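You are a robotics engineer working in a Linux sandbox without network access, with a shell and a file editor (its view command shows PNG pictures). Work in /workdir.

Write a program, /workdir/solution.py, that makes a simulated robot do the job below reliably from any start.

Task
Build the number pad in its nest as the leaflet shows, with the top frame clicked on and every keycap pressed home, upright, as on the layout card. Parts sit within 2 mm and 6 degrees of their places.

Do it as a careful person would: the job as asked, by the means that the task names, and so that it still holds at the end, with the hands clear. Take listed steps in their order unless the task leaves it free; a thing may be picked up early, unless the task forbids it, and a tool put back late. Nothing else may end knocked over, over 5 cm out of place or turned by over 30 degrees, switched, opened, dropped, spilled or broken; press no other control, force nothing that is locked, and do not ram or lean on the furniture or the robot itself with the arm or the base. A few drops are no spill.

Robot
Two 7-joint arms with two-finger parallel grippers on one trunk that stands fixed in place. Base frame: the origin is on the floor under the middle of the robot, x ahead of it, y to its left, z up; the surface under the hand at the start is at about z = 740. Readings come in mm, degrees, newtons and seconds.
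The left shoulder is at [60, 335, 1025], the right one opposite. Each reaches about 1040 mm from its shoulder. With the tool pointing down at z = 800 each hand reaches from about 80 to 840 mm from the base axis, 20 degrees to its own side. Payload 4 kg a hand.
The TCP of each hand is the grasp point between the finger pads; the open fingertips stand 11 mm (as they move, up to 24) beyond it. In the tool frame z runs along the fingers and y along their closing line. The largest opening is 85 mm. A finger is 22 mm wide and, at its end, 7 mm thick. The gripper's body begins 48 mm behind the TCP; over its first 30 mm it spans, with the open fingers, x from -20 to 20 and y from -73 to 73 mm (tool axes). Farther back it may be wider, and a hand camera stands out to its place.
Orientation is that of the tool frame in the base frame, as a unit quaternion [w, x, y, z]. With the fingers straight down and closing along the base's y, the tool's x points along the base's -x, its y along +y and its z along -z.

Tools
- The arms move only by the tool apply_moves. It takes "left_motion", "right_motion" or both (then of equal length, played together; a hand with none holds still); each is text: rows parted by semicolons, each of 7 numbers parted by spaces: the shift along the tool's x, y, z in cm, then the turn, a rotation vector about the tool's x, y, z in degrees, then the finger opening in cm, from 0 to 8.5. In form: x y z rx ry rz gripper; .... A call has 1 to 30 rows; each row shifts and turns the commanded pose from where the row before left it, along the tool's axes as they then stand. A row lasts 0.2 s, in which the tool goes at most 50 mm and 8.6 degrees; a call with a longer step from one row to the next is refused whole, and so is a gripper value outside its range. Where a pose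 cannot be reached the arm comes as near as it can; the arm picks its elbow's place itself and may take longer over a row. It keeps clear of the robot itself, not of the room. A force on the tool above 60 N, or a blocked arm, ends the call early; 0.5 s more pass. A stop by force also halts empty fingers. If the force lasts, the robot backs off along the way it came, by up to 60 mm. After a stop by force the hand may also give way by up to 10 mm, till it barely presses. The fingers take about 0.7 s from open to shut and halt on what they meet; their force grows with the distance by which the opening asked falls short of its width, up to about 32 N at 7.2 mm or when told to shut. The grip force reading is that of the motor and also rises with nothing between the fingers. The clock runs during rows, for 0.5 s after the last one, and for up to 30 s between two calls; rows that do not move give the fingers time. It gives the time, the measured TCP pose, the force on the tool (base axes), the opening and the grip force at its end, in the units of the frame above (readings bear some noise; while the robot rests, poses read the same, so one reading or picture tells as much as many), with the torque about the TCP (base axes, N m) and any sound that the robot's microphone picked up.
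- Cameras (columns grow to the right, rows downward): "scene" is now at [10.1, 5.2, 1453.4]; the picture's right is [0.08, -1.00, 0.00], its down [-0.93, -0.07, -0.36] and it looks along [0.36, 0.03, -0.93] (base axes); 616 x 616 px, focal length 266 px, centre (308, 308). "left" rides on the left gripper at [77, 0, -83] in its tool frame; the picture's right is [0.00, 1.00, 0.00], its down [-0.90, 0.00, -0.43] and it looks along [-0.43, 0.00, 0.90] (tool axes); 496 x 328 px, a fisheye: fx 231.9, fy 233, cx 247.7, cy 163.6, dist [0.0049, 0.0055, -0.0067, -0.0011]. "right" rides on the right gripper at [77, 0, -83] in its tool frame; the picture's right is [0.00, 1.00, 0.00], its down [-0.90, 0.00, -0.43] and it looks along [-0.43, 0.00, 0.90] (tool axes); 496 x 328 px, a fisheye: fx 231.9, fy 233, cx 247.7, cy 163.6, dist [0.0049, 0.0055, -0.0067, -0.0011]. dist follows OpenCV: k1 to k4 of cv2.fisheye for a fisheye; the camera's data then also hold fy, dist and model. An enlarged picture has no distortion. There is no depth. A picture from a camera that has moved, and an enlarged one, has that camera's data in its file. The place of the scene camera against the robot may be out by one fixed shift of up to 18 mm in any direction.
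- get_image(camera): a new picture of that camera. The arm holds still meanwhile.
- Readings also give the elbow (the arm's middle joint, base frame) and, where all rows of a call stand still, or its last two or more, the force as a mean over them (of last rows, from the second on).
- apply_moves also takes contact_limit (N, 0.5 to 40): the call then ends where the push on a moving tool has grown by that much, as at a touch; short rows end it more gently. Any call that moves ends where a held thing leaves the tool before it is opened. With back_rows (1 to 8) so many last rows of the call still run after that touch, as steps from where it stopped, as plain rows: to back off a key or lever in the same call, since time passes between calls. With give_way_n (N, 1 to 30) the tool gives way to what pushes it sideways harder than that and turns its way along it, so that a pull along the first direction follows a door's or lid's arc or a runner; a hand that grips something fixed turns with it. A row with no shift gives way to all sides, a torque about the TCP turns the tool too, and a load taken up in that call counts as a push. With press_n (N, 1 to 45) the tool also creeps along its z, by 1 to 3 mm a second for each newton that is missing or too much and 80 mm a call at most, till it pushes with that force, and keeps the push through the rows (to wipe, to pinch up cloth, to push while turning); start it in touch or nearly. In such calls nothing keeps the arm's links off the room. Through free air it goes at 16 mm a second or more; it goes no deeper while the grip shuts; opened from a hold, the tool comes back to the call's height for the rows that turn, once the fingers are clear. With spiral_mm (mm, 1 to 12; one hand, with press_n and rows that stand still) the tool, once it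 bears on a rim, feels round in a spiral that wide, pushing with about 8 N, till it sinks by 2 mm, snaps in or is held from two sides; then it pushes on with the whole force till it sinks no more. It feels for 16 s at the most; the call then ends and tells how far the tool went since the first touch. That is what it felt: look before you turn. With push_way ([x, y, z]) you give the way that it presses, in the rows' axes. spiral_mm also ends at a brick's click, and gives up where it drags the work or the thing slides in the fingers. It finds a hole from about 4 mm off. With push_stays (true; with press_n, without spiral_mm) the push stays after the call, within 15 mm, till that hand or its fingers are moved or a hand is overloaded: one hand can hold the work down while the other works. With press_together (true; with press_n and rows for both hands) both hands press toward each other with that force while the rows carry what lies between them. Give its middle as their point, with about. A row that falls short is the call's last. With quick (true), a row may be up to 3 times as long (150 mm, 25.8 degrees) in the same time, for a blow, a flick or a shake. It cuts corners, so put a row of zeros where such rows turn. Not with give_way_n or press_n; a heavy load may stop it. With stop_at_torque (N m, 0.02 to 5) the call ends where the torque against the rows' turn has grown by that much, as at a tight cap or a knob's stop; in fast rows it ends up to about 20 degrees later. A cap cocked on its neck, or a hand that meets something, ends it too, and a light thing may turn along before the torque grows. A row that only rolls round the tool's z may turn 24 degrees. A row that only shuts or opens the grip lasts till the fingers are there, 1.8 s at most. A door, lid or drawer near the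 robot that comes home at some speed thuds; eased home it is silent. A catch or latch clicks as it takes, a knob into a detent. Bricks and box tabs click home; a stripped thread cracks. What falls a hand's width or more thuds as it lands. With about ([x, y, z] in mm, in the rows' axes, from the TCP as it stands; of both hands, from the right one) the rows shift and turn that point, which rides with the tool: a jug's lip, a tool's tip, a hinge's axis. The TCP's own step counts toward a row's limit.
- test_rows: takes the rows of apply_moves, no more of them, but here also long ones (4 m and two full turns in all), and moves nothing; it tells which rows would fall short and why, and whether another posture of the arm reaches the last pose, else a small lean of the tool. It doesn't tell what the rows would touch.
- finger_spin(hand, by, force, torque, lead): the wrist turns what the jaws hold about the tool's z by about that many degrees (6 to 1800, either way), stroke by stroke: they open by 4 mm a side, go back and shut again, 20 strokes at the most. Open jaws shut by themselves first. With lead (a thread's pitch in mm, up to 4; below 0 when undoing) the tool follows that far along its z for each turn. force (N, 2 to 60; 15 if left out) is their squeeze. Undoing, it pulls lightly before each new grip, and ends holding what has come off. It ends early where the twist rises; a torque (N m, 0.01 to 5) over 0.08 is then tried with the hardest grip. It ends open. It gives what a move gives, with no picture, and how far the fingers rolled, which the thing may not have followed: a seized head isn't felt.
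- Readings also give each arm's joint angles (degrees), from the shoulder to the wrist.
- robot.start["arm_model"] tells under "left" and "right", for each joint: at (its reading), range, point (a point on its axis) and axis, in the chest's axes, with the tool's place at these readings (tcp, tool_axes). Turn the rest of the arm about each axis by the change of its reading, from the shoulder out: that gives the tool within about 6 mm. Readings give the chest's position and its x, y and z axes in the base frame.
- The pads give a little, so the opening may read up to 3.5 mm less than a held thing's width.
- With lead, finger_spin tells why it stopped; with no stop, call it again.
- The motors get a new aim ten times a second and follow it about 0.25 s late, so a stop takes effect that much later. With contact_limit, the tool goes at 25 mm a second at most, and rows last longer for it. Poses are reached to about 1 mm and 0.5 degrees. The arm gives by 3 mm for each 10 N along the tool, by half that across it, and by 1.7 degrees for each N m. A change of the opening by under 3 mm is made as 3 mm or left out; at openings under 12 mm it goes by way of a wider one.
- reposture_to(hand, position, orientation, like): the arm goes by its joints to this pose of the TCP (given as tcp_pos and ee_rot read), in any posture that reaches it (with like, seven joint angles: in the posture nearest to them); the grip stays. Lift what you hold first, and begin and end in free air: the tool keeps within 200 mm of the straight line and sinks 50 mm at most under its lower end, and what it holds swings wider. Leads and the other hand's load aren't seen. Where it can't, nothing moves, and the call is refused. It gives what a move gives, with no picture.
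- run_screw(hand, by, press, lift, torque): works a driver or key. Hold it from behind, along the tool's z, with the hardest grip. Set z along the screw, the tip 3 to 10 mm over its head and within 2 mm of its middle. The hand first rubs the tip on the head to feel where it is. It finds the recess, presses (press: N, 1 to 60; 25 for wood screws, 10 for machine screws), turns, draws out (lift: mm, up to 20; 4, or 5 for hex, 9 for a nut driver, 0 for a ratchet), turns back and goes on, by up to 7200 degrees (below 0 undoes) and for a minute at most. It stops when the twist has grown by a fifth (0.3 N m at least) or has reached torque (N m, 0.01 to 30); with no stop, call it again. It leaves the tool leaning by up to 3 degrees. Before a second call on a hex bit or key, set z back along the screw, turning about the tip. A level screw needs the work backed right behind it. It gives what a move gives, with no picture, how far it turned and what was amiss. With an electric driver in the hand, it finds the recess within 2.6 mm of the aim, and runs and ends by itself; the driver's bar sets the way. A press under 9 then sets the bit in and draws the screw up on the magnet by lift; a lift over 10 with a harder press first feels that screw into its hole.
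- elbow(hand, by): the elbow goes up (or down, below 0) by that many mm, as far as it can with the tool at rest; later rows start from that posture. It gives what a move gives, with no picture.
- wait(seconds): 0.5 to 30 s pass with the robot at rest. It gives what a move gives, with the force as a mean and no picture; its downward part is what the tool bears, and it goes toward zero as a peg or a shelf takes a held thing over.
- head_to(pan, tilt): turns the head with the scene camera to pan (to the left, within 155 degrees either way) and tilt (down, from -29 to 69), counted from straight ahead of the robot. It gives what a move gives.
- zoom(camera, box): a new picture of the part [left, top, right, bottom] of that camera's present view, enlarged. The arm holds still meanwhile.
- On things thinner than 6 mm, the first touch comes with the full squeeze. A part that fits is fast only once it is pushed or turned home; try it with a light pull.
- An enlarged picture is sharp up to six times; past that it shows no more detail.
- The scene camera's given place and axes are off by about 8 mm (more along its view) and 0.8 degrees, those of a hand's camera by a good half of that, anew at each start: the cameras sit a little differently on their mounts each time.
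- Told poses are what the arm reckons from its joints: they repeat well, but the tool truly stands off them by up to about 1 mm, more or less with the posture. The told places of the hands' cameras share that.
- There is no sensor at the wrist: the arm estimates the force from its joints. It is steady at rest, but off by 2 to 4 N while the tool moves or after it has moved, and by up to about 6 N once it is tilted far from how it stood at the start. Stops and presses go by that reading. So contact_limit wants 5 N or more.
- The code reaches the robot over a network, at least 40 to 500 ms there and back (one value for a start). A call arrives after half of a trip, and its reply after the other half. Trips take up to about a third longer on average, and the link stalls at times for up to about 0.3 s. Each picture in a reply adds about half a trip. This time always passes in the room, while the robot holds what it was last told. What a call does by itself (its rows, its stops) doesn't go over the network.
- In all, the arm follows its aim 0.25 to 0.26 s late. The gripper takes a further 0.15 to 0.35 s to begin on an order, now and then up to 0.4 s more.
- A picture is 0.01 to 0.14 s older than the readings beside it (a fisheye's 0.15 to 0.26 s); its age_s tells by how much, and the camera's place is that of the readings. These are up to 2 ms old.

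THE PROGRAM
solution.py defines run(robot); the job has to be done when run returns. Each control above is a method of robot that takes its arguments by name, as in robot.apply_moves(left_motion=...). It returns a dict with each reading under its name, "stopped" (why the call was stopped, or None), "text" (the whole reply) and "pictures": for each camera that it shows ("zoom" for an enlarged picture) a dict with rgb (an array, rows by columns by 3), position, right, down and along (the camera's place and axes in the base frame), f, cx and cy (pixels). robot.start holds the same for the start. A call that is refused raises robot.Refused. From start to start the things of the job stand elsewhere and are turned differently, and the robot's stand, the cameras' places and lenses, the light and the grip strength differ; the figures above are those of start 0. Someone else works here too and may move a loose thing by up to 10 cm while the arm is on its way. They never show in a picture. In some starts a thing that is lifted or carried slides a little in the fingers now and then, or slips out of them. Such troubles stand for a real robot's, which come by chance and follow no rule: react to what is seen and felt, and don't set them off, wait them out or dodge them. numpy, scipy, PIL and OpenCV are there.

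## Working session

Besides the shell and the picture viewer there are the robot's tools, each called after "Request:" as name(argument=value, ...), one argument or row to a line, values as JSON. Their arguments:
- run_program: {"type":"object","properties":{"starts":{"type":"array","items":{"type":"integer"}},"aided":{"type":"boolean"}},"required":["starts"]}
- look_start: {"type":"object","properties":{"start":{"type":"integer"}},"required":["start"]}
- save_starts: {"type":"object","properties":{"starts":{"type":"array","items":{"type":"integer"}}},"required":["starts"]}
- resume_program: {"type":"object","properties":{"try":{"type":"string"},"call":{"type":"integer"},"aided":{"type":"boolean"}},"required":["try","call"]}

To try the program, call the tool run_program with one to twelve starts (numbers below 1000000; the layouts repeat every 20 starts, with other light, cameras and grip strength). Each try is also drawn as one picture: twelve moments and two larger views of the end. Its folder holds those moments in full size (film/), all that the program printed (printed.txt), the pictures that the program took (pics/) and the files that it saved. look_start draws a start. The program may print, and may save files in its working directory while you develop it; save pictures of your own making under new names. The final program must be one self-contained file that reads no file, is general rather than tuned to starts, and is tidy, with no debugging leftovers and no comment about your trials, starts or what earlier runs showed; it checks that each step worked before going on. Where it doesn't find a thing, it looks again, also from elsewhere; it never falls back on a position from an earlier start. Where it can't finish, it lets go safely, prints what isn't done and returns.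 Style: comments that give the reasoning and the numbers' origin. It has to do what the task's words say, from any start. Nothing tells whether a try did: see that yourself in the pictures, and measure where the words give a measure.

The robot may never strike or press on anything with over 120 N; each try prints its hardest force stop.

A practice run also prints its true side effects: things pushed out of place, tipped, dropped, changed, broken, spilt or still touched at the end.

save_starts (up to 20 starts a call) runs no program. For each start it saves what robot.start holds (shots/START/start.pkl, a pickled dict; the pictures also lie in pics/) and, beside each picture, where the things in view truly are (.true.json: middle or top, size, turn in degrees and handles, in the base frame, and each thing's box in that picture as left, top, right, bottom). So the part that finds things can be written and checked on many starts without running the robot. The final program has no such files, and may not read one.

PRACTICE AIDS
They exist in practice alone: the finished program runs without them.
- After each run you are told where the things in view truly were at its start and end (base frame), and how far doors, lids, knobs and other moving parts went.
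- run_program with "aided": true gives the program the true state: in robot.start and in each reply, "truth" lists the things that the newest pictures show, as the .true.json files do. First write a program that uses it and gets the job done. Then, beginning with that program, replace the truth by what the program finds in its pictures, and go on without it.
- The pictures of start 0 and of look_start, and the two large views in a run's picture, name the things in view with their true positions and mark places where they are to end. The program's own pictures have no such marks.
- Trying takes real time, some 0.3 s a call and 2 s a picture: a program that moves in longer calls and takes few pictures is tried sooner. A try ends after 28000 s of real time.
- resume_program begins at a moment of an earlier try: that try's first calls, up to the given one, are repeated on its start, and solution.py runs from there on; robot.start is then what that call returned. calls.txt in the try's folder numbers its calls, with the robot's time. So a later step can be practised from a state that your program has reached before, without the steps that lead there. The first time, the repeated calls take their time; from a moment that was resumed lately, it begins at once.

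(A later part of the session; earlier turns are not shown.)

```bash
cd /workdir && ls && wc -l src/*.py && cat build.sh
```

```text
__pycache__
build.sh
dev
mont.py
pics
runs
shots
solution.py
src
start0
   18 src/00_head.py
   71 src/10_geometry.py
  233 src/30_vision.py
  187 src/40_parts.py
  240 src/50_robot.py
   60 src/60_mat.py
  661 src/70_job.py
 1470 total
#!/bin/bash
cd /workdir; cat src/*.py > solution.py; [ "$1" = dev ] && cat dev/hooks.py $2 >> solution.py; python3 -m py_compile solution.py && wc -l solution.py
```

```bash
cd /workdir && cat src/00_head.py src/10_geometry.py src/30_vision.py
```

```text
"""Builds the number pad in its nest: membrane, dome sheet, top frame, then the keycaps by rows.

The scene camera finds the parts and reads the keycaps. Each hand camera is calibrated on the
nest and then does the fine work: it measures a part before the grip, measures it again in the
fingers together with its target, and checks it once it is in place.
"""
import re
from collections import Counter, namedtuple
from contextlib import contextmanager
from functools import cache, partial
from itertools import chain, product

import cv2
import numpy as np
from scipy.optimize import least_squares
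from scipy.spatial.transform import Rotation

TABLE_Z = 740.0      # as the task gives it; each hand measures it again by touch


# ------------------------------------------------------------------ geometry
# Poses are 4 x 4 matrices in the base frame, in mm; angles are in degrees.

def pose(position=(0, 0, 0), rotation=np.eye(3)):
    T = np.eye(4)
    T[:3, :3], T[:3, 3] = rotation, position
    return T


def turn(axis, angle):
    """Rotation matrix about 'x', 'y' or 'z'."""
    return Rotation.from_euler(axis, angle, degrees=True).as_matrix()


def flat(x, y, z, yaw=0.0):
    return pose((x, y, z), turn('z', yaw))


def nudge(step):
    """The pose of a shift (mm) and a rotation vector (degrees), six numbers."""
    return pose(step[:3], Rotation.from_rotvec(step[3:], degrees=True).as_matrix())


def apply(T, points):
    return np.asarray(points, float) @ T[:3, :3].T + T[:3, 3]


def raised(T, height):
    return pose((0, 0, height)) @ T


def rotvec(R):
    return Rotation.from_matrix(R[:3, :3]).as_rotvec(degrees=True)


def step_of(T):
    """The six numbers that `nudge` makes this pose from."""
    return np.r_[T[:3, 3], rotvec(T)]


def yaw_of(T):
    return float(np.degrees(np.arctan2(T[1, 0], T[0, 0])))


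def tilt_of(T):
    return float(np.degrees(np.arccos(np.clip(T[2, 2], -1, 1))))


def wrap(angle, period=360.0):
    return (angle + period / 2) % period - period / 2


def apart(A, B):
    """Horizontal distance between two poses."""
    return float(np.linalg.norm(A[:2, 3] - B[:2, 3]))


# Fingers straight down, closing along y, the hand camera on the -x side.
DOWN = pose(rotation=np.diag([-1.0, 1.0, -1.0]))


def tip_reach(opening):
    """How far the fingertips stand beyond the TCP: they swing on an arc."""
    return float(np.interp(opening, [0, 18, 30, 45, 57, 70, 85], [23.7, 24, 23.5, 21.8, 19.5, 16.1, 11]))


def tool_at(tips, opening):
    """Tool pose that puts the fingertips at the origin of `tips`, pointing along its -z."""
    return tips @ pose((0, 0, tip_reach(opening))) @ DOWN


# -------------------------------------------------------------------- vision
# Everything is found the same way: the edges of a small model are projected into a
# picture, slid over it for the best match, then fitted to a fraction of a pixel.

# Each edge is looked for in the tint that is higher on its inner side. Only steps in a
# tint count, never its level, so brightness and colour cast hardly matter.
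TINTS = {
    'light': lambda r, g, b: (r + g + b) / 3,
    'dark': lambda r, g, b: -(r + g + b) / 3,
    'white': lambda r, g, b: np.minimum(r, np.minimum(g, b)),
    'red': lambda r, g, b: r - np.maximum(g, b),
    'green': lambda r, g, b: g - np.maximum(r, b),
    'blue': lambda r, g, b: b,
    'not red': lambda r, g, b: np.maximum(g, b) - r,
}
# Steps alone would let white on the teal mat pass for red, so a part must also show its own
# colour. These tests are ratios, with room for the cameras' casts; the orange nest fails them all.
COLOURS = {
    'white': lambda r, g, b: np.maximum(r, np.maximum(g, b)) < 1.3 * np.minimum(r, np.minimum(g, b)),
    'red': lambda r, g, b: (r > 1.5 * b) & (r * b > 1.7 * g * g),
    'green': lambda r, g, b: g > 1.2 * np.maximum(r, b),
    'blue': lambda r, g, b: b > 1.04 * np.maximum(r, g),
}
FAINTEST_EDGE = 2.0      # grey levels a pixel; the cameras' grain stays under this


def sample(image, pixels):
    pixels = pixels.astype(np.float32)
    return cv2.remap(image, pixels[..., 0], pixels[..., 1], cv2.INTER_LINEAR, borderMode=cv2.BORDER_CONSTANT)


def camera_pose(data):
    return pose(data['position'], np.array([data['right'], data['down'], data['along']]).T)


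class Picture:
    """An undistorted picture with its camera, and a mask of what isn't hidden in it."""

    def __init__(self, data, correction=np.eye(4)):
        self.rgb = data['rgb'].astype(np.float32)
        self.camera = correction @ camera_pose(data)
        self.f, self.centre = data['f'], np.array([data['cx'], data['cy']]) - 0.5
        self.clear = np.pad(np.ones(np.array(self.rgb.shape[:2]) - 8, np.uint8), 4)
        self.tints = {}

    def project(self, points):
        p = (points - self.camera[:3, 3]) @ self.camera[:3, :3]
        return self.centre + self.f * p[..., :2] / np.maximum(p[..., 2:], 1.0)

    def onto(self, pixels, z):
        """Where the rays through these pixels meet the level z."""
        xy = (np.asarray(pixels, float) - self.centre) / self.f
        rays = np.concatenate([xy, np.ones_like(xy[..., :1])], -1) @ self.camera[:3, :3].T
        return self.camera[:3, 3] + rays * (z - self.camera[2, 3]) / rays[..., 2:]

    def scale(self, point):
        """Pixels a millimetre at that point."""
        return self.f / np.linalg.norm(point - self.camera[:3, 3])

    def tint(self, name):
        if name not in self.tints:
            self.tints[name] = TINTS[name](*cv2.split(cv2.GaussianBlur(self.rgb, (0, 0), 0.9)))
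        return self.tints[name]

    def shows(self, colour, pixels):
        """Which of these pixels have that colour."""
        return COLOURS[colour](*cv2.split(sample(cv2.GaussianBlur(self.rgb, (0, 0), 0.9), pixels)))

    def hide(self, corners):
        """Mask the convex thing with these corners."""
        cv2.fillConvexPoly(self.clear, cv2.convexHull(self.project(corners).astype(np.int32)), 0)

    def grid(self, T, half, step):
        """Pixels of a square grid on the xy plane of T: rows along its x, columns along its y."""
        ticks = np.arange(-half, half + step / 2, step)
        x, y = np.meshgrid(ticks, ticks, indexing='ij')
        return self.project(apply(T, np.stack([x, y, 0 * x], -1)))


def rectangle(length, width, z, x=0.0, y=0.0):
    """Corners, clockwise as seen from above."""
    return np.array([(x + a * length / 2, y + b * width / 2, z) for a, b in ((1, 1), (1, -1), (-1, -1), (-1, 1))])


def block(length, width, bottom, top, x=0.0, y=0.0):
    return np.vstack([rectangle(length, width, bottom, x, y), rectangle(length, width, top, x, y)])


def disc(diameter, z, x, y):
    angles = np.radians(np.arange(0, -360, -30))
    return np.c_[x + diameter / 2 * np.cos(angles), y + diameter / 2 * np.sin(angles), np.full(12, z)]


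def round_about(ring, spacing):
    """Evenly spaced points on a closed polygon, and its direction at each."""
    sides = np.roll(ring, -1, 0) - ring
    lengths = np.linalg.norm(sides, axis=1)
    ends = np.cumsum(lengths)
    count = max(4, round(ends[-1] / spacing))
    way = (np.arange(count) + 0.5) * ends[-1] / count
    side = np.searchsorted(ends, way)
    directions = sides[side] / lengths[side, None]
    return ring[side] + directions * (way - ends[side] + lengths[side])[:, None], directions


class Shape:
    """Convex solids, seen by their outlines, and flat marks on top; each has its tint."""

    def __init__(self, spacing, solids=(), marks=()):
        self.spacing, self.solids = spacing, solids
        self.marks = [(tint, *np.hstack([round_about(ring, spacing / 2) for ring in rings])) for tint, rings in marks]

    def edges(self, picture, T):
        """A list of (tint, points, their pixels, outward normals in the picture)."""
        found, outlines = list(self.marks), []
        for tint, corners in self.solids:
            pixels = picture.project(apply(T, corners)).astype(np.float32)
            hull = cv2.convexHull(pixels, returnPoints=False)[:, 0]
            outlines.append((tint, corners[hull], pixels[hull]))
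        for tint, ring, _ in outlines:
            points, directions = round_about(ring, self.spacing)
            pixels = picture.project(apply(T, points))
            keep = np.ones(len(points), bool)
            for other_tint, other_ring, hull in outlines:
                if other_tint == tint and other_ring is not ring:
                    # Solids of one tint merge: no edge shows where they overlap.
                    sides, offsets = np.roll(hull, -1, 0) - hull, pixels[:, None] - hull
                    keep &= (sides[:, 0] * offsets[..., 1] < sides[:, 1] * offsets[..., 0]).any(1)
            found.append((tint, points[keep], directions[keep]))
        edges = []
        for tint, points, directions in found:
            if len(points):
                pixels = picture.project(apply(T, points))
                along = picture.project(apply(T, points + 0.1 * directions)) - pixels
                edges.append((tint, points, pixels, along[:, ::-1] * [1, -1] / np.linalg.norm(along, axis=1)[:, None]))
        return edges


def search(picture, shape, poses, reach, step):
    """Slide each pose up to `reach` along x and y; returns (score 0..1, pose), best first.

    The work is done on a level plan of the picture, where sliding is a shift of an array.
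    """
    centre = poses[0][:3, 3]
    edges = [shape.edges(picture, T) for T in poses]
    plans = [[(tint, picture.onto(pixels, centre[2]), picture.onto(pixels + normals[:, ::-1] * [-1, 1], centre[2]))
              for tint, _, pixels, normals in e] for e in edges]
    shifts = round(reach / step)
    cells = shifts + 2 + int(max(np.abs(p - centre).max() for e in plans for _, p, _ in e) / step)
    grid = picture.grid(pose(centre), cells * step, step)
    blur = 0.6 * step * picture.scale(centre)
    clear = cv2.erode(sample(picture.clear, grid), np.ones((3, 3)))
    slopes, responses, results = {}, {}, []

    def response(tint, sector):
        """How much each cell looks like an edge that faces this one of 16 ways."""
        if tint not in slopes:
            plan = sample(cv2.GaussianBlur(picture.tint(tint), (0, 0), blur), grid)
            dx, dy = np.gradient(plan)
            # Strong edges count no more than fair ones, and edges askew count little.
            slopes[tint] = np.arctan2(-dy, -dx), clear * np.tanh(np.hypot(dx, dy) / (2.5 * FAINTEST_EDGE)) ** 2
        if (tint, sector) not in responses:
            way, strength = slopes[tint]
            responses[tint, sector] = (strength * np.maximum(np.cos(way - sector * np.pi / 8), 0) ** 6).astype(np.float32)
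        return responses[tint, sector]

    for T, plan_edges in zip(poses, plans):
        total, count = np.zeros((2 * shifts + 1,) * 2, np.float32), 0
        for tint, points, ahead in plan_edges:
            along = ahead - points
            sectors = np.round(np.arctan2(along[:, 0], -along[:, 1]) * 8 / np.pi).astype(int) % 16
            corners = np.round((points - centre)[:, :2] / step).astype(int) + cells - shifts
            for sector, (i, j) in zip(sectors, corners):
                total += response(tint, sector)[i:i + len(total), j:j + len(total)]
            count += len(points)
        best = np.array(np.unravel_index(total.argmax(), total.shape))
        results.append((total.max() / count, pose((*(best - shifts) * step, 0)) @ T))
    return sorted(results, key=lambda result: -result[0])


def match_edges(picture, shape, T, reach):
    """Model points that have an edge within `reach` mm, with that edge's pixel and normal;
    and the number of points that were in sight."""
    span = int(reach * picture.scale(T[:3, 3])) + 2
    offsets = np.arange(-span, span + 1)
    matches, in_sight = [], 0
    for tint, points, pixels, normals in shape.edges(picture, T):
        lines = pixels[:, None] + offsets[:, None] * normals[:, None]
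        profile = sample(picture.tint(tint), lines)
        fall = (profile[:, :-2] - profile[:, 2:]) / 2
        before, peak, after = fall[:, :-2], fall[:, 1:-1], fall[:, 2:]
        # Of several edges the strongest wins, with a lean toward the nearest.
        merit = peak * (peak >= before) * (peak > after) / (1 + (offsets[2:-2] / span) ** 2)
        row, k = np.arange(len(points)), merit.argmax(1)
        before, peak, after = before[row, k], peak[row, k], after[row, k]
        offset = offsets[2:-2][k] + (after - before) / np.maximum(2 * (2 * peak - before - after), 1e-3)
        seen = sample(picture.clear, lines).all(1)
        good = seen & (merit[row, k] > FAINTEST_EDGE)
        matches.append(np.c_[points, pixels + offset[:, None] * normals, normals][good])
        in_sight += seen.sum()
    return np.vstack(matches), in_sight


def fit(picture, shape, T, doubt, reaches=(2.0, 1.0, 0.6), prior=None, axes=np.eye(3)):
    """Fit the pose to the picture's edges; returns it and the share of edges in sight that agree.

    `doubt` tells how far it may lie from `prior`: mm along and degrees about the three `axes`.
    """
    prior = T if prior is None else prior
    doubt = np.array(doubt, float) + 1e-4
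    x = np.r_[(T - prior)[:3, 3] @ axes, rotvec(T[:3, :3] @ prior[:3, :3].T) @ axes]
    scale = picture.scale(T[:3, 3])

    def moved(x):
        return pose(prior[:3, 3] + axes @ x[:3], axes @ nudge(x)[:3, :3] @ axes.T @ prior[:3, :3])

    def misses(x):
        return ((picture.project(apply(moved(x), matches[:, :3])) - matches[:, 3:5]) * matches[:, 5:]).sum(1) / scale

    for reach in reaches:
        matches, in_sight = match_edges(picture, shape, moved(x), reach)
        if len(matches) < 12:
            return moved(x), 0.0
        for _ in range(4):
            miss = misses(x)
            J = np.array([(misses(x + d) - miss) / 0.01 for d in 0.01 * np.eye(6)]).T
            # Stray edges fade out. Neighbouring points share their errors, so all of them
            # together count as some 25 readings good to half a pixel.
            weights = 25 / len(miss) * (2 * scale) ** 2 / (1 + (miss / (reach / 3)) ** 2) ** 2
            x = x - np.linalg.solve(J.T * weights @ J + np.diag(doubt ** -2), J.T * weights @ miss + x / doubt ** 2)
    return moved(x), float(np.sum(np.abs(misses(x)) < 0.2 + 0.6 / scale) / in_sight)
```

```bash
cd /workdir && cat src/40_parts.py
```

```text
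# --------------------------------------------------------------------- parts
# Sizes are measured in the hand cameras' pictures. In each part's frame x points to the end
# with the pins, which is the top of the keypad, and z up.

# Keys as printed on the layout card, in the leaflet's order: row by row from the pins' end.
KEYS = ['7', '8', '9', '4', '5', '6', '1', '2', '3', '0', 'DEL', 'ENT']
HOLES = {name: (21.0 - 19 * (i // 3), 19.0 - 19 * (i % 3)) for i, name in enumerate(KEYS)}

# Heights over the table: the nest's plate, the case's floor, rim and pins, the finished pad's
# frame and keys, and the pedestals of the parts rest.
PLATE, FLOOR, RIM, PINS, FRAME_TOP, KEY_TOP, PEDESTAL = 8.0, 15.0, 21.7, 28.0, 30.0, 41.0, 17.0

# The nest's frame lies on the table under the plate. The plate is 140 x 120 with bevelled edges.
PLATE_SOLID = ('red', block(139.2, 119.2, 0, PLATE))
NEST = Shape(4, [PLATE_SOLID])
CONTACTS = Shape(2, marks=[('light', [rectangle(9.5, 1.7, FLOOR, 40.8, 3.05 * i) for i in range(-3, 4)])])
BOLT_TABS = [block(26, 26, 0, 12, 0, y) for y in (-71, 71)]

# A layer's frame lies in the middle of its underside. `squeeze` is how far the opening asked
# falls short of its width; `tips` is the fingertips' height over the underside.
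Layer = namedtuple('Layer', 'name colour shape body width squeeze tips seat')
SHEET, FRAME = block(94, 57, 0, 1), block(100, 63, 0, 9)
MEMBRANE = Layer('green membrane', 'green', Shape(3, [('green', SHEET)], [
    ('white', [disc(6.3, 1, *hole) for hole in HOLES.values()]),
    ('dark', [disc(6, 1, 39.1, y) for y in (-19, 19)])]), SHEET, 57, 2.5, -3.5, FLOOR)
DOME_SHEET = Layer('blue dome sheet', 'blue', Shape(3, [('blue', SHEET)], [
    ('dark', [disc(6, 1, 39.1, y) for y in (-19, 19)])]), SHEET, 57, 2.5, -3.5, FLOOR + 1)
TOP_FRAME = Layer('top frame', None, Shape(3, marks=[
    ('dark', [rectangle(8.2, 8.2, 9, *hole) for hole in HOLES.values()] + [disc(5.7, 9, 39.5, y) for y in (-19, 19)]),
    ('green', [disc(4.8, 9, 40.8, 0)])]), FRAME, 63, 8, 2, FRAME_TOP - 9)
LAYERS = [MEMBRANE, DOME_SHEET, TOP_FRAME]

# A keycap's frame lies in the middle of its top: a tapered body on a square stem.
CAP_HEIGHT = 17.5
CAP_BODY = np.vstack([rectangle(15.15, 15.15, 0), rectangle(17.85, 17.85, -10.1)])
CAP_STEM = block(7, 7, -CAP_HEIGHT, -10.1)
CAP_CORNERS = np.vstack([CAP_BODY, CAP_STEM])
CAP_MIDDLE = np.array([0, 0, -5.2])
# It rests on its stem, on the edges of stem and skirt, on a side, or on its top.
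UPRIGHT, LEANING, ON_SIDE, ON_TOP = 0, 48, 97, 180
CAP_TINTS = {name: {'DEL': 'red', 'ENT': 'green'}.get(name, 'white') for name in KEYS}
INK_TINTS = {'white': 'dark', 'red': 'white', 'green': 'white'}

# Outlines of the legends as right,up in tenths of a mm from the top's middle. All are underlined.
LEGENDS = {
    '0': '-6,-31 -17,-27 -26,-16 -29,-6 -30,19 -26,43 -19,52 -7,58 4,58 16,54 22,47 28,30 29,5 26,-12 20,-22 '
         '9,-30 / 11,-11 14,20 10,38 4,45 -2,46 -7,44 -13,35 -15,6 -10,-15 -5,-18 3,-19',
    '1': '-25,-32 -28,-28 -26,-20 -11,-20 -5,-16 -6,40 -10,42 -24,33 -27,36 -26,44 -7,57 7,58 11,55 11,-15 14,-19 '
         '30,-20 32,-24 31,-31',
    '2': '-30,-30 -31,-20 -26,-11 10,24 13,31 11,41 3,46 -8,44 -14,34 -28,35 -27,44 -19,54 -8,58 3,59 16,56 26,48 '
         '29,32 26,21 -7,-10 -10,-16 29,-18 29,-31',
    '3': '-7,-31 -20,-27 -26,-22 -31,-11 -29,-7 -20,-6 -10,-16 1,-19 8,-17 13,-10 14,-2 8,5 -6,8 -10,11 -7,20 '
         '3,21 9,26 11,31 10,40 2,45 -6,45 -18,35 -27,35 -30,39 -22,52 -6,58 6,58 18,53 24,47 27,39 25,25 15,14 '
         '28,3 30,-3 28,-16 21,-26 4,-31',
    '4': '7,-29 7,-18 3,-13 -28,-13 -35,-9 -34,0 2,56 8,58 19,58 22,55 22,5 25,0 33,-2 35,-5 33,-12 23,-15 22,-29 '
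         '18,-32 / -1,-1 6,2 7,33 5,36 0,34 -19,3 -17,0',
    '5': '0,-31 -13,-30 -25,-24 -30,-16 -29,-10 -18,-9 -7,-18 3,-18 10,-14 15,-5 12,8 3,16 -6,15 -16,10 -26,10 '
         '-29,13 -28,52 -24,58 22,59 25,55 23,48 -6,47 -13,42 -14,30 -11,26 7,28 15,26 26,18 29,11 29,-13 24,-21 '
         '15,-28',
    '6': '-7,-31 -18,-26 -28,-13 -31,0 -31,26 -26,42 -18,52 -3,58 14,56 22,50 26,42 25,39 14,37 6,44 -3,45 -10,39 '
         '-14,31 -15,21 -13,18 -2,24 14,24 24,17 29,8 30,-5 26,-18 18,-27 7,-32 / 12,-11 13,3 7,12 -3,13 -12,7 '
         '-14,-4 -6,-18 2,-19',
    '7': '-17,-23 -11,0 13,43 -29,45 -31,56 -28,58 29,58 30,44 8,6 2,-12 0,-30 -2,-32 -16,-32',
    '8': '-10,-31 -21,-27 -28,-19 -31,-11 -29,5 -18,15 -29,29 -28,43 -22,52 -10,57 15,55 23,50 28,40 26,27 16,15 '
         '29,2 29,-15 20,-27 7,-31 / 11,29 11,40 5,46 -6,47 -13,38 -12,27 -4,20 4,21 / 13,-13 13,2 6,9 -6,9 -14,1 '
         '-15,-11 -8,-20 4,-21',
    '9': '-12,-31 -20,-27 -28,-14 -17,-10 -9,-17 2,-18 11,-8 12,6 9,7 -3,2 -17,3 -28,14 -31,27 -27,47 -20,55 '
         '-8,58 8,58 16,53 25,41 29,27 28,1 24,-14 12,-28 -2,-31 / 5,14 11,21 12,34 4,44 -5,46 -14,38 -15,24 '
         '-9,15 -1,12',
    'DEL': '-40,-9 -60,-7 -59,34 -38,35 -24,27 -21,8 -29,-5 / -31,7 -31,18 -37,26 -48,28 -51,24 -51,2 -48,-2 '
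           '-40,-2 / -13,-8 -13,34 20,33 18,28 -4,26 -3,18 16,17 19,12 16,10 -3,9 -4,0 20,-2 20,-9 / 30,-8 30,34 '
           '38,33 39,0 59,-2 62,-4 60,-9',
    'ENT': '-60,-7 -59,35 -26,34 -27,28 -50,27 -49,18 -29,17 -27,12 -31,10 -48,10 -51,2 -48,-1 -26,-2 -26,-8 / '
           '40,-7 40,25 27,29 28,35 60,35 63,33 61,28 50,26 47,-8 / 8,-6 -7,19 -9,-7 -17,-7 -16,35 -5,34 11,7 '
           '13,33 20,34 19,-9',
}


def legend_rings(name):
    rings = [np.array([corner.split(',') for corner in ring.split()], float) / 9.95 for ring in LEGENDS[name].split('/')]
    return [np.c_[ring[:, 1], -ring[:, 0], np.zeros(len(ring))] for ring in rings] + [rectangle(1.1, 6.2, 0, -5.5)]


@cache
def cap_shape(tint, name=None):
    marks = [(INK_TINTS[tint], legend_rings(name))] if name else []
    return Shape(1.2, [(tint, CAP_BODY), (tint, CAP_STEM)], marks)


@cache
def pad_shape(seated):
    """The pad with these keys in. Their legends take over from the holes and edges that they hide."""
    marks = [('dark', [rectangle(8.2, 8.2, FRAME_TOP, *HOLES[name])]) for name in KEYS if name not in seated]
    marks += [(INK_TINTS[CAP_TINTS[name]], [ring + (*HOLES[name], KEY_TOP) for ring in legend_rings(name)])
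              for name in seated]
    return Shape(3, [PLATE_SOLID], marks)


@cache
def legend_image(name):
    """The legend on a grid of 0.25 mm that reaches 6.5 mm from the middle, slightly blurred."""
    fine = np.zeros((265, 265), np.uint8)
    cv2.fillPoly(fine, [np.round(132 + 20 * ring[:, 1::-1]).astype(np.int32) for ring in legend_rings(name)], 255)
    return cv2.GaussianBlur(fine.astype(np.float32), (0, 0), 7)[2::5, 2::5]


def legend_match(picture, T, name, slack=0.75):
    """Correlation of this legend with the top of a cap within `slack` mm of T."""
    top = sample(picture.tint(INK_TINTS[CAP_TINTS[name]]), picture.grid(T, 6.5 + slack, 0.25))
    return float(cv2.matchTemplate(top, legend_image(name), cv2.TM_CCOEFF_NORMED).max())


def resting(point, R):
    """A cap, turned by R, that rests on the level of `point` with its middle over it."""
    return pose(point - np.r_[(R @ CAP_MIDDLE)[:2], (CAP_CORNERS @ R.T)[:, 2].min()], R)


class Cap(namedtuple('Cap', 'name tint tilt pose score')):
    """A loose keycap as seen. Only an upright one has a name, and its pose then reads upright.
    One that fits no resting pose, as when it leans on something, has no tilt and a rough place."""

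    @property
    def middle(self):
        return apply(self.pose, CAP_MIDDLE)

    @property
    def level(self):
        return apply(self.pose, CAP_CORNERS)[:, 2].min()

    def distance(self, point):
        return float(np.linalg.norm(self.middle[:2] - point[:2]))

    def rivals(self, other):
        """Whether the two are accounts of one cap."""
        return self.distance(other.middle) < 14 or self.name is not None and self.name == other.name


def blobs(picture, centre, radius, tint):
    """(pixel, strength 0..1) of the cap-sized patches of this colour within `radius` of `centre`."""
    grid = picture.grid(raised(pose(centre), 12), radius, 1.0)
    # A cap stands out from its surroundings, which the median gives.
    plan = np.clip(sample(picture.tint(tint), grid) + (0 if tint == 'white' else 128), 0, 255).astype(np.uint8)
    excess = np.minimum(cv2.subtract(plan, cv2.medianBlur(plan, 51)) / 35, 1)
    excess *= sample(picture.clear, grid) * picture.shows(tint, grid)
    strength = cv2.GaussianBlur(excess, (0, 0), 5)
    for i, j in np.argwhere((strength == cv2.dilate(strength, np.ones((15, 15)))) & (strength > 0.25)):
        patch = np.s_[max(i - 12, 0):i + 13, max(j - 12, 0):j + 13]
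        yield np.tensordot(excess[patch], grid[patch]) / excess[patch].sum(), strength[i, j]


def identify_cap(picture, tint, pixel, level, level_doubt):
    """The best account of the blob at this pixel as a cap at rest. Its size tells its level.

    A sharp outline scores 0.7 to 0.95, and a clear legend adds up to 0.3.
    """
    shape, doubt = cap_shape(tint), [2 + level_doubt, 2 + level_doubt, level_doubt, 0, 0, 6]
    best = Cap(None, tint, None, resting(picture.onto(pixel, level + 11) - [0, 0, 11], np.eye(3)), 0.0)
    for tilt in (UPRIGHT, LEANING, ON_SIDE, ON_TOP):
        height = 9 if tilt > LEANING else 12
        point = picture.onto(pixel, level + height) - [0, 0, height]
        yaws = range(0, 360 if tilt in (LEANING, ON_SIDE) else 90, 9)
        score, T = search(picture, shape, [resting(point, turn('z', yaw) @ turn('y', tilt)) for yaw in yaws], 6, 0.6)[0]
        if score < 0.3:
            continue
        T, agreement = fit(picture, shape, T, doubt, (1.5, 0.8, 0.6))
        name, sight = None, picture.camera[:3, 3] - T[:3, 3]
        if T[:3, 2] @ sight > 0.45 * np.linalg.norm(sight):
            # The top faces the camera, so a legend has to show on it.
            match, key, quarter = max((legend_match(picture, T @ flat(0, 0, 0, quarter), key), key, quarter)
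                                      for key in KEYS if CAP_TINTS[key] == tint for quarter in (0, 90, 180, 270))
            score += 2 * (match - 0.7)
            if tilt == UPRIGHT and match > 0.7:
                name, T = key, fit(picture, cap_shape(tint, key), T @ flat(0, 0, 0, quarter), doubt, (0.6,))[0]
        if (score + agreement) / 2 > best.score:
            best = Cap(name, tint, tilt, T, (score + agreement) / 2)
    return best


def distinct(caps):
    """Of several accounts of one cap, keep the best."""
    kept = []
    for cap in sorted(caps, key=lambda cap: -cap.score):
        if not any(cap.rivals(other) for other in kept):
            kept.append(cap)
    return kept
```

```bash
cd /workdir && cat src/50_robot.py src/60_mat.py
```

```text
# --------------------------------------------------------------------- robot

class Mishap(Exception):
    """A step went wrong in a way that another attempt may mend."""


class Camera:
    """Takes enlarged pictures of a place. `error` is its measured misplacement on its carrier."""

    def __init__(self, robot, name, data, carrier=np.eye(4)):
        self.robot, self.name, self.data = robot, name, data
        self.mount = np.linalg.inv(carrier) @ camera_pose(data)
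        self.error = np.eye(4)

    def look(self, point, radius, carrier=np.eye(4)):
        p = apply(np.linalg.inv(carrier @ self.error @ self.mount), point)
        size, aside = np.array(self.data['rgb'].shape[1::-1]), np.hypot(*p[:2]) + 1e-6
        if self.data.get('model') == 'fisheye':
            offset, half = np.arctan2(aside, p[2]), np.arctan(radius / np.linalg.norm(p))
        else:
            offset, half = aside / p[2], radius / p[2]
        # Enlarging more than six times shows no more detail.
        half = int(np.clip(self.data['f'] * half, size.max() / 12, size.min() / 2))
        middle = np.array([self.data['cx'], self.data['cy']]) + self.data['f'] * offset * p[:2] / aside
        column, row = np.clip(middle, half, size - half).astype(int).tolist()
        reply = self.robot.zoom(camera=self.name, box=[column - half, row - half, column + half, row + half])
        return Picture(reply['pictures']['zoom'], carrier @ self.error @ np.linalg.inv(carrier))


class Arm:
    """One arm: its readings, its camera, a joint model to plan with, and its moves."""

    ROW_MM, ROW_DEG = 48.0, 8.3      # just under the longest row allowed
    JOINT_MARGIN = np.array([8, 8, 8, 2, 8, 5, 10])

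    def __init__(self, robot, side):
        self.robot, self.side, self.readings = robot, side, robot.start
        self.sign = 1 if side == 'left' else -1
        self.model = {k: np.array(v) for k, v in robot.start['arm_model'][side].items()}
        self.chest = pose(robot.start['chest position'], np.array(robot.start['chest axes']).T)
        self.shoulder = apply(self.chest, self.model['point'][1])
        self.camera = Camera(robot, side, robot.start['pictures'][side], self.tool)
        self.aim, self.grip = self.tool, min(85.0, self.opening)      # as last commanded
        # Beside the work and above all of it, where the arm hides nothing from the scene camera.
        self.parking = flat(330, self.sign * 430, TABLE_Z + 260, self.sign * 45) @ DOWN
        self.parked_joints = None
        # The nest as this arm reckons it; its z is the table's.
        self.nest = flat(0, 0, TABLE_Z)
        self.holding = False
        self.heard = ''

    @property
    def tool(self):
        w, x, y, z = self.readings[self.side + '_ee_rot']
        return pose(self.readings[self.side + '_tcp_pos'], Rotation.from_quat([x, y, z, w]).as_matrix())

    @property
    def opening(self):
        return self.readings[self.side + '_opening']

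    @property
    def squeezes(self):
        """Whether the fingers, at rest and not shut, bear on something. Empty ones read no force."""
        return self.readings[self.side + '_finger_force'] > 1.5

    @property
    def joints(self):
        return np.array(self.readings[self.side + '_joint angles'], float)

    @property
    def table(self):
        return self.nest[2, 3]

    def look(self, point, radius):
        """A picture of that place, with the fingers masked."""
        picture = self.camera.look(point, radius, self.tool)
        tip, gap = tip_reach(self.opening), self.opening / 2
        for side in (-1, 1):
            root = rectangle(23, 22, tip - 38, 0, side * (gap + 11))
            picture.hide(apply(self.tool, np.vstack([rectangle(23, 8, tip + 0.5, 0, side * (gap + 4)), root])))
            picture.hide(apply(self.tool, np.vstack([root * [1.5, 1, 1], rectangle(40, 75, -48, 0, side * 37)])))
        return picture

    # Planning

    def forward(self, q):
        """Tool pose, Jacobian (mm and radians) and elbow place at these joint angles."""
        T, points, axes = self.chest, [], []
        spins = Rotation.from_rotvec(self.model['axis'] * (q - self.model['at'])[:, None], degrees=True)
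        for point, axis, R in zip(self.model['point'], self.model['axis'], spins.as_matrix()):
            points.append(apply(T, point))
            axes.append(T[:3, :3] @ axis)
            T = T @ pose(point - R @ point, R)
        T = T @ pose(self.model['tcp'], self.model['tool_axes'].T)
        return T, np.hstack([np.cross(axes, T[:3, 3] - np.array(points)), axes]).T, points[3]

    def between(self, A, B, extra_turns=0, bow=0.0, row_mm=ROW_MM):
        """Poses, a row apart, from A to B. The roll may go the long way round, and the path
        may bow away from the shoulder, near which the elbow cannot fold far enough."""
        relative = Rotation.from_matrix(A[:3, :3].T @ B[:3, :3])
        quat = relative.as_quat()
        roll = wrap(np.degrees(2 * np.arctan2(quat[2], quat[3])))
        lean = rotvec(relative.as_matrix() @ turn('z', -roll))
        roll += 360 * extra_turns
        shift = B[:3, 3] - A[:3, 3]
        outward = (A[:3, 3] + shift / 2 - self.shoulder) * [1, 1, 0]
        outward *= bow / np.linalg.norm(outward)
        rows = max((np.linalg.norm(shift) + np.pi * bow) / row_mm, np.hypot(np.linalg.norm(lean), roll) / self.ROW_DEG)
        # Long moves start and end on a half step, which lets the arm settle sooner.
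        steps = np.ones(int(rows) + 1) if rows < 1.5 else np.r_[0.5, np.ones(int(rows)), 0.5]
        return [pose(A[:3, 3] + s * shift + np.sin(np.pi * s) * outward,
                     A[:3, :3] @ nudge(np.r_[0, 0, 0, s * lean])[:3, :3] @ turn('z', s * roll))
                for s in np.cumsum(steps) / steps.sum()]

    def follow(self, q, path):
        """Joint angles after the path, or None if it nears a joint's end or drops the elbow."""
        low, high = (self.model['range'] + self.JOINT_MARGIN[:, None] * [1, -1]).T
        low, high = np.minimum(low, q), np.maximum(high, q)
        weight = np.array([1, 1, 1, 300, 300, 300.0])
        for goal in path:
            for _ in range(8):
                T, J, elbow = self.forward(q)
                miss = weight * np.r_[goal[:3, 3] - T[:3, 3], np.radians(rotvec(goal[:3, :3] @ T[:3, :3].T))]
                if np.linalg.norm(miss) < 1:
                    break
                J = J * weight[:, None]
                q = np.clip(q + np.degrees(J.T @ np.linalg.solve(J @ J.T + 100 * np.eye(6), miss)), low, high)
            else:
                return None
            if elbow[2] < TABLE_Z + 250:
                return None
        return q

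    def route(self, q, A, B, row_mm=ROW_MM):
        """(poses, joint angles at the end) of the shortest way from A to B, or None."""
        for bow in (0, 90) if apart(A, B) > 100 else (0,):
            for path in sorted((self.between(A, B, turns, bow, row_mm) for turns in (0, -1, 1)), key=len)[:2]:
                end = self.follow(q, path[1::2] + path[-1:])
                if end is not None:
                    return path, end
        return None

    def effort(self, poses):
        """Rows needed to pass through these poses in turn; infinite if the arm cannot."""
        q, here, rows = self.joints, self.tool, 0
        for goal in poses:
            way = self.route(q, here, goal)
            if way is None:
                return np.inf
            q, here, rows = way[1], goal, rows + len(way[0])
            # A nearly straight arm has little left for corrections, and far over the
            # middle it comes near the other arm.
            rows += max(0.0, 35 - q[3]) + max(0.0, -self.sign * goal[1, 3] - 130) / 3
        return rows

    # Moving

    def move(self, goal=None, grip=None, row_mm=ROW_MM, still=0, **options):
        """Go to `goal`, then stand for `still` rows. Returns whether a touch ended the move."""
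        self.grip = self.grip if grip is None else grip
        path = []
        if goal is not None:
            way = self.route(self.joints, self.aim, goal, row_mm)
            path = way[0] if way else self.between(self.aim, goal, row_mm=row_mm)
        steps = [step_of(np.linalg.inv(A) @ B) for A, B in zip([self.aim] + path, path)] + [np.zeros(6)] * still
        rows = [' '.join('%.4f' % v for v in (*step[:3] / 10, *step[3:], self.grip / 10)) for step in steps]
        for first in range(0, len(rows), 30):
            self.readings = self.robot.apply_moves(**{self.side + '_motion': ';'.join(rows[first:first + 30])}, **options)
            self.heard += ' '.join(re.findall(r'heard:.*', self.readings['text']))
            if stop := self.readings['stopped']:
                break
        # Rows count from the commanded pose, which isn't told. Each move misses it by some 0.4 mm
        # at random, so a small miss says little about it; one of 2 mm or degrees is taken in full.
        if stop or 'press_n' in options:
            self.aim = self.tool
        elif goal is not None:
            miss = step_of(np.linalg.inv(goal) @ self.tool)
            self.aim = goal @ nudge(miss * np.clip(np.abs(miss) / 2, 0.25, 1))
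        if stop and 'left the tool' in stop:
            # This is also told of a thin sheet that is still held; the caller sees what is left.
            return self.move(goal, None, row_mm, still, **options)
        if stop and not options:
            raise Mishap(stop)
        return bool(stop)

    def go(self, goal, **options):
        """Move through free air and make sure that the tool arrives."""
        for _ in range(3):
            self.move(goal, **options)
            if np.abs(step_of(np.linalg.inv(goal) @ self.tool)).max() < 2.5:
                return
        raise Mishap('the %s arm fell short' % self.side)

    def lower(self, goal, row_mm=3.0):
        """Move slowly, ending at a touch. Returns how far above `goal` the tool stands."""
        self.move(goal, row_mm=row_mm, contact_limit=6)
        return self.tool[2, 3] - goal[2, 3]

    def set_grip(self, opening, holding=False):
        self.holding = holding
        self.move(grip=opening, still=1)

    def above(self, T):
        """T raised to the height at which fingers and load pass over the finished pad."""
        return raised(T, max(0.0, self.table + 86 - T[2, 3]))

    def rise(self, **options):
        if self.tool[2, 3] < self.table + 80:
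            self.move(self.above(self.aim), **options)

    def travel(self, goal, **options):
        """Up, across and down to `goal`."""
        if apart(self.tool, goal) > 10:
            self.rise()
            if self.route(self.joints, self.tool, self.above(goal)) is None:
                raise Mishap('the %s arm has no way there' % self.side)
            if goal[2, 3] < self.table + 80:
                self.move(self.above(goal))
        self.go(goal, **options)

    def park(self):
        if np.linalg.norm((self.tool - self.parking)[:3, 3]) > 10:
            self.rise()
            if self.route(self.joints, self.tool, self.parking) is None:
                self.reset_posture()
            else:
                self.move(self.parking)
        if self.parked_joints is None:
            self.parked_joints = self.joints

    def reset_posture(self):
        """Park by the joints, in the posture of the first parking: the elbow drifts over many moves."""
        self.move(raised(self.tool, self.parking[2, 3] - self.tool[2, 3]))
        x, y, z, w = Rotation.from_matrix(self.parking[:3, :3]).as_quat().tolist()
        like = self.model['at'] if self.parked_joints is None else self.parked_joints
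        self.readings = self.robot.reposture_to(hand=self.side, position=self.parking[:3, 3].tolist(),
                                                orientation=[w, x, y, z], like=like.tolist())
        self.aim = self.tool


# ----------------------------------------------------------------------- mat

class Mat:
    """A plan of the work mat from one scene picture: how far it reaches, where it is bare,
    and what has changed since the `first` plan."""

    HALF, STEP = 600, 4.0

    def __init__(self, picture, nest, first=None):
        self.centre, self.first = nest[:3, 3], first or self
        grid = picture.grid(pose(self.centre), self.HALF, self.STEP)
        self.rgb = sample(cv2.GaussianBlur(picture.rgb, (0, 0), 1.2), grid)
        self.changes = (np.abs(np.log((self.rgb + 25) / (self.first.rgb + 25))).max(2) > 0.15).astype(np.uint8)
        colour = np.log(self.rgb + 5)
        hue = colour[..., [0, 2]] - colour[..., [1]]
        # Round the nest the mat's colour is the commonest. Hue ignores shadows, and in
        # it the mat's sheen shifts red more than blue.
        near = slice(len(hue) // 2 - 45, len(hue) // 2 + 45)
        bare = (np.abs(hue - np.median(hue[near, near], (0, 1))) < [0.3, 0.17]).all(2).astype(np.uint8)
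        bare = cv2.morphologyEx(bare, cv2.MORPH_OPEN, np.ones((3, 3)))
        # Closing by 44 mm wipes out the keycaps, which are tracked one by one.
        bare = cv2.morphologyEx(bare, cv2.MORPH_CLOSE, cv2.getStructuringElement(cv2.MORPH_ELLIPSE, (11, 11)))
        outline = max(cv2.findContours(bare, cv2.RETR_EXTERNAL, cv2.CHAIN_APPROX_SIMPLE)[0], key=cv2.contourArea)
        self.area = cv2.fillPoly(np.zeros_like(bare), [outline], 1)
        self.room = self.STEP * cv2.distanceTransform(np.pad(bare * self.area, 1), cv2.DIST_L2, 5)[1:-1, 1:-1]

    def cell(self, point):
        cell = np.round((point[:2] - self.centre[:2] + self.HALF) / self.STEP).astype(int)
        return tuple(np.clip(cell, 0, len(self.area) - 1))

    def holds(self, point):
        """Whether the point lies on the mat or on something that lies on it. The cards stand outside."""
        return bool(self.area[self.cell(point)])

    def room_at(self, point):
        """Distance to the mat's edge or to the nearest thing larger than a keycap."""
        return self.room[self.cell(point)]

    def changed_at(self, point):
        """Whether anything has changed within 20 mm, by which a raised thing shifts in the plan."""
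        i, j = self.cell(point)
        return self.changes[max(i - 5, 0):i + 6, max(j - 5, 0):j + 6].sum() > 5

    def newcomers(self):
        """Offsets from the nest of cap-sized changes beyond the mat, nearest first."""
        _, _, stats, middles = cv2.connectedComponentsWithStats(self.changes * (1 - self.area))
        offsets = [self.STEP * middle[::-1] - self.HALF for (_, _, width, height, area), middle in zip(stats, middles)
                   if area > 8 and max(width, height) < 14]
        return sorted(offsets, key=np.linalg.norm)

    def free_spot(self, caps):
        """A bare place near the nest, with room for a leaning hand."""
        ticks = np.arange(-self.HALF, self.HALF + 1, self.STEP)
        points = self.centre + np.stack([*np.meshgrid(ticks, ticks, indexing='ij'), 0 * self.room], -1)
        room = np.min([self.room] + [np.linalg.norm((points - cap.middle)[..., :2], axis=2) - 10 for cap in caps], 0)
        # Both arms work best some 450 mm straight ahead.
        merit = np.minimum(room, 55) - 0.04 * np.linalg.norm(points[..., :2] - [450, 0], axis=2)
        return points[np.unravel_index(merit.argmax(), merit.shape)]
```

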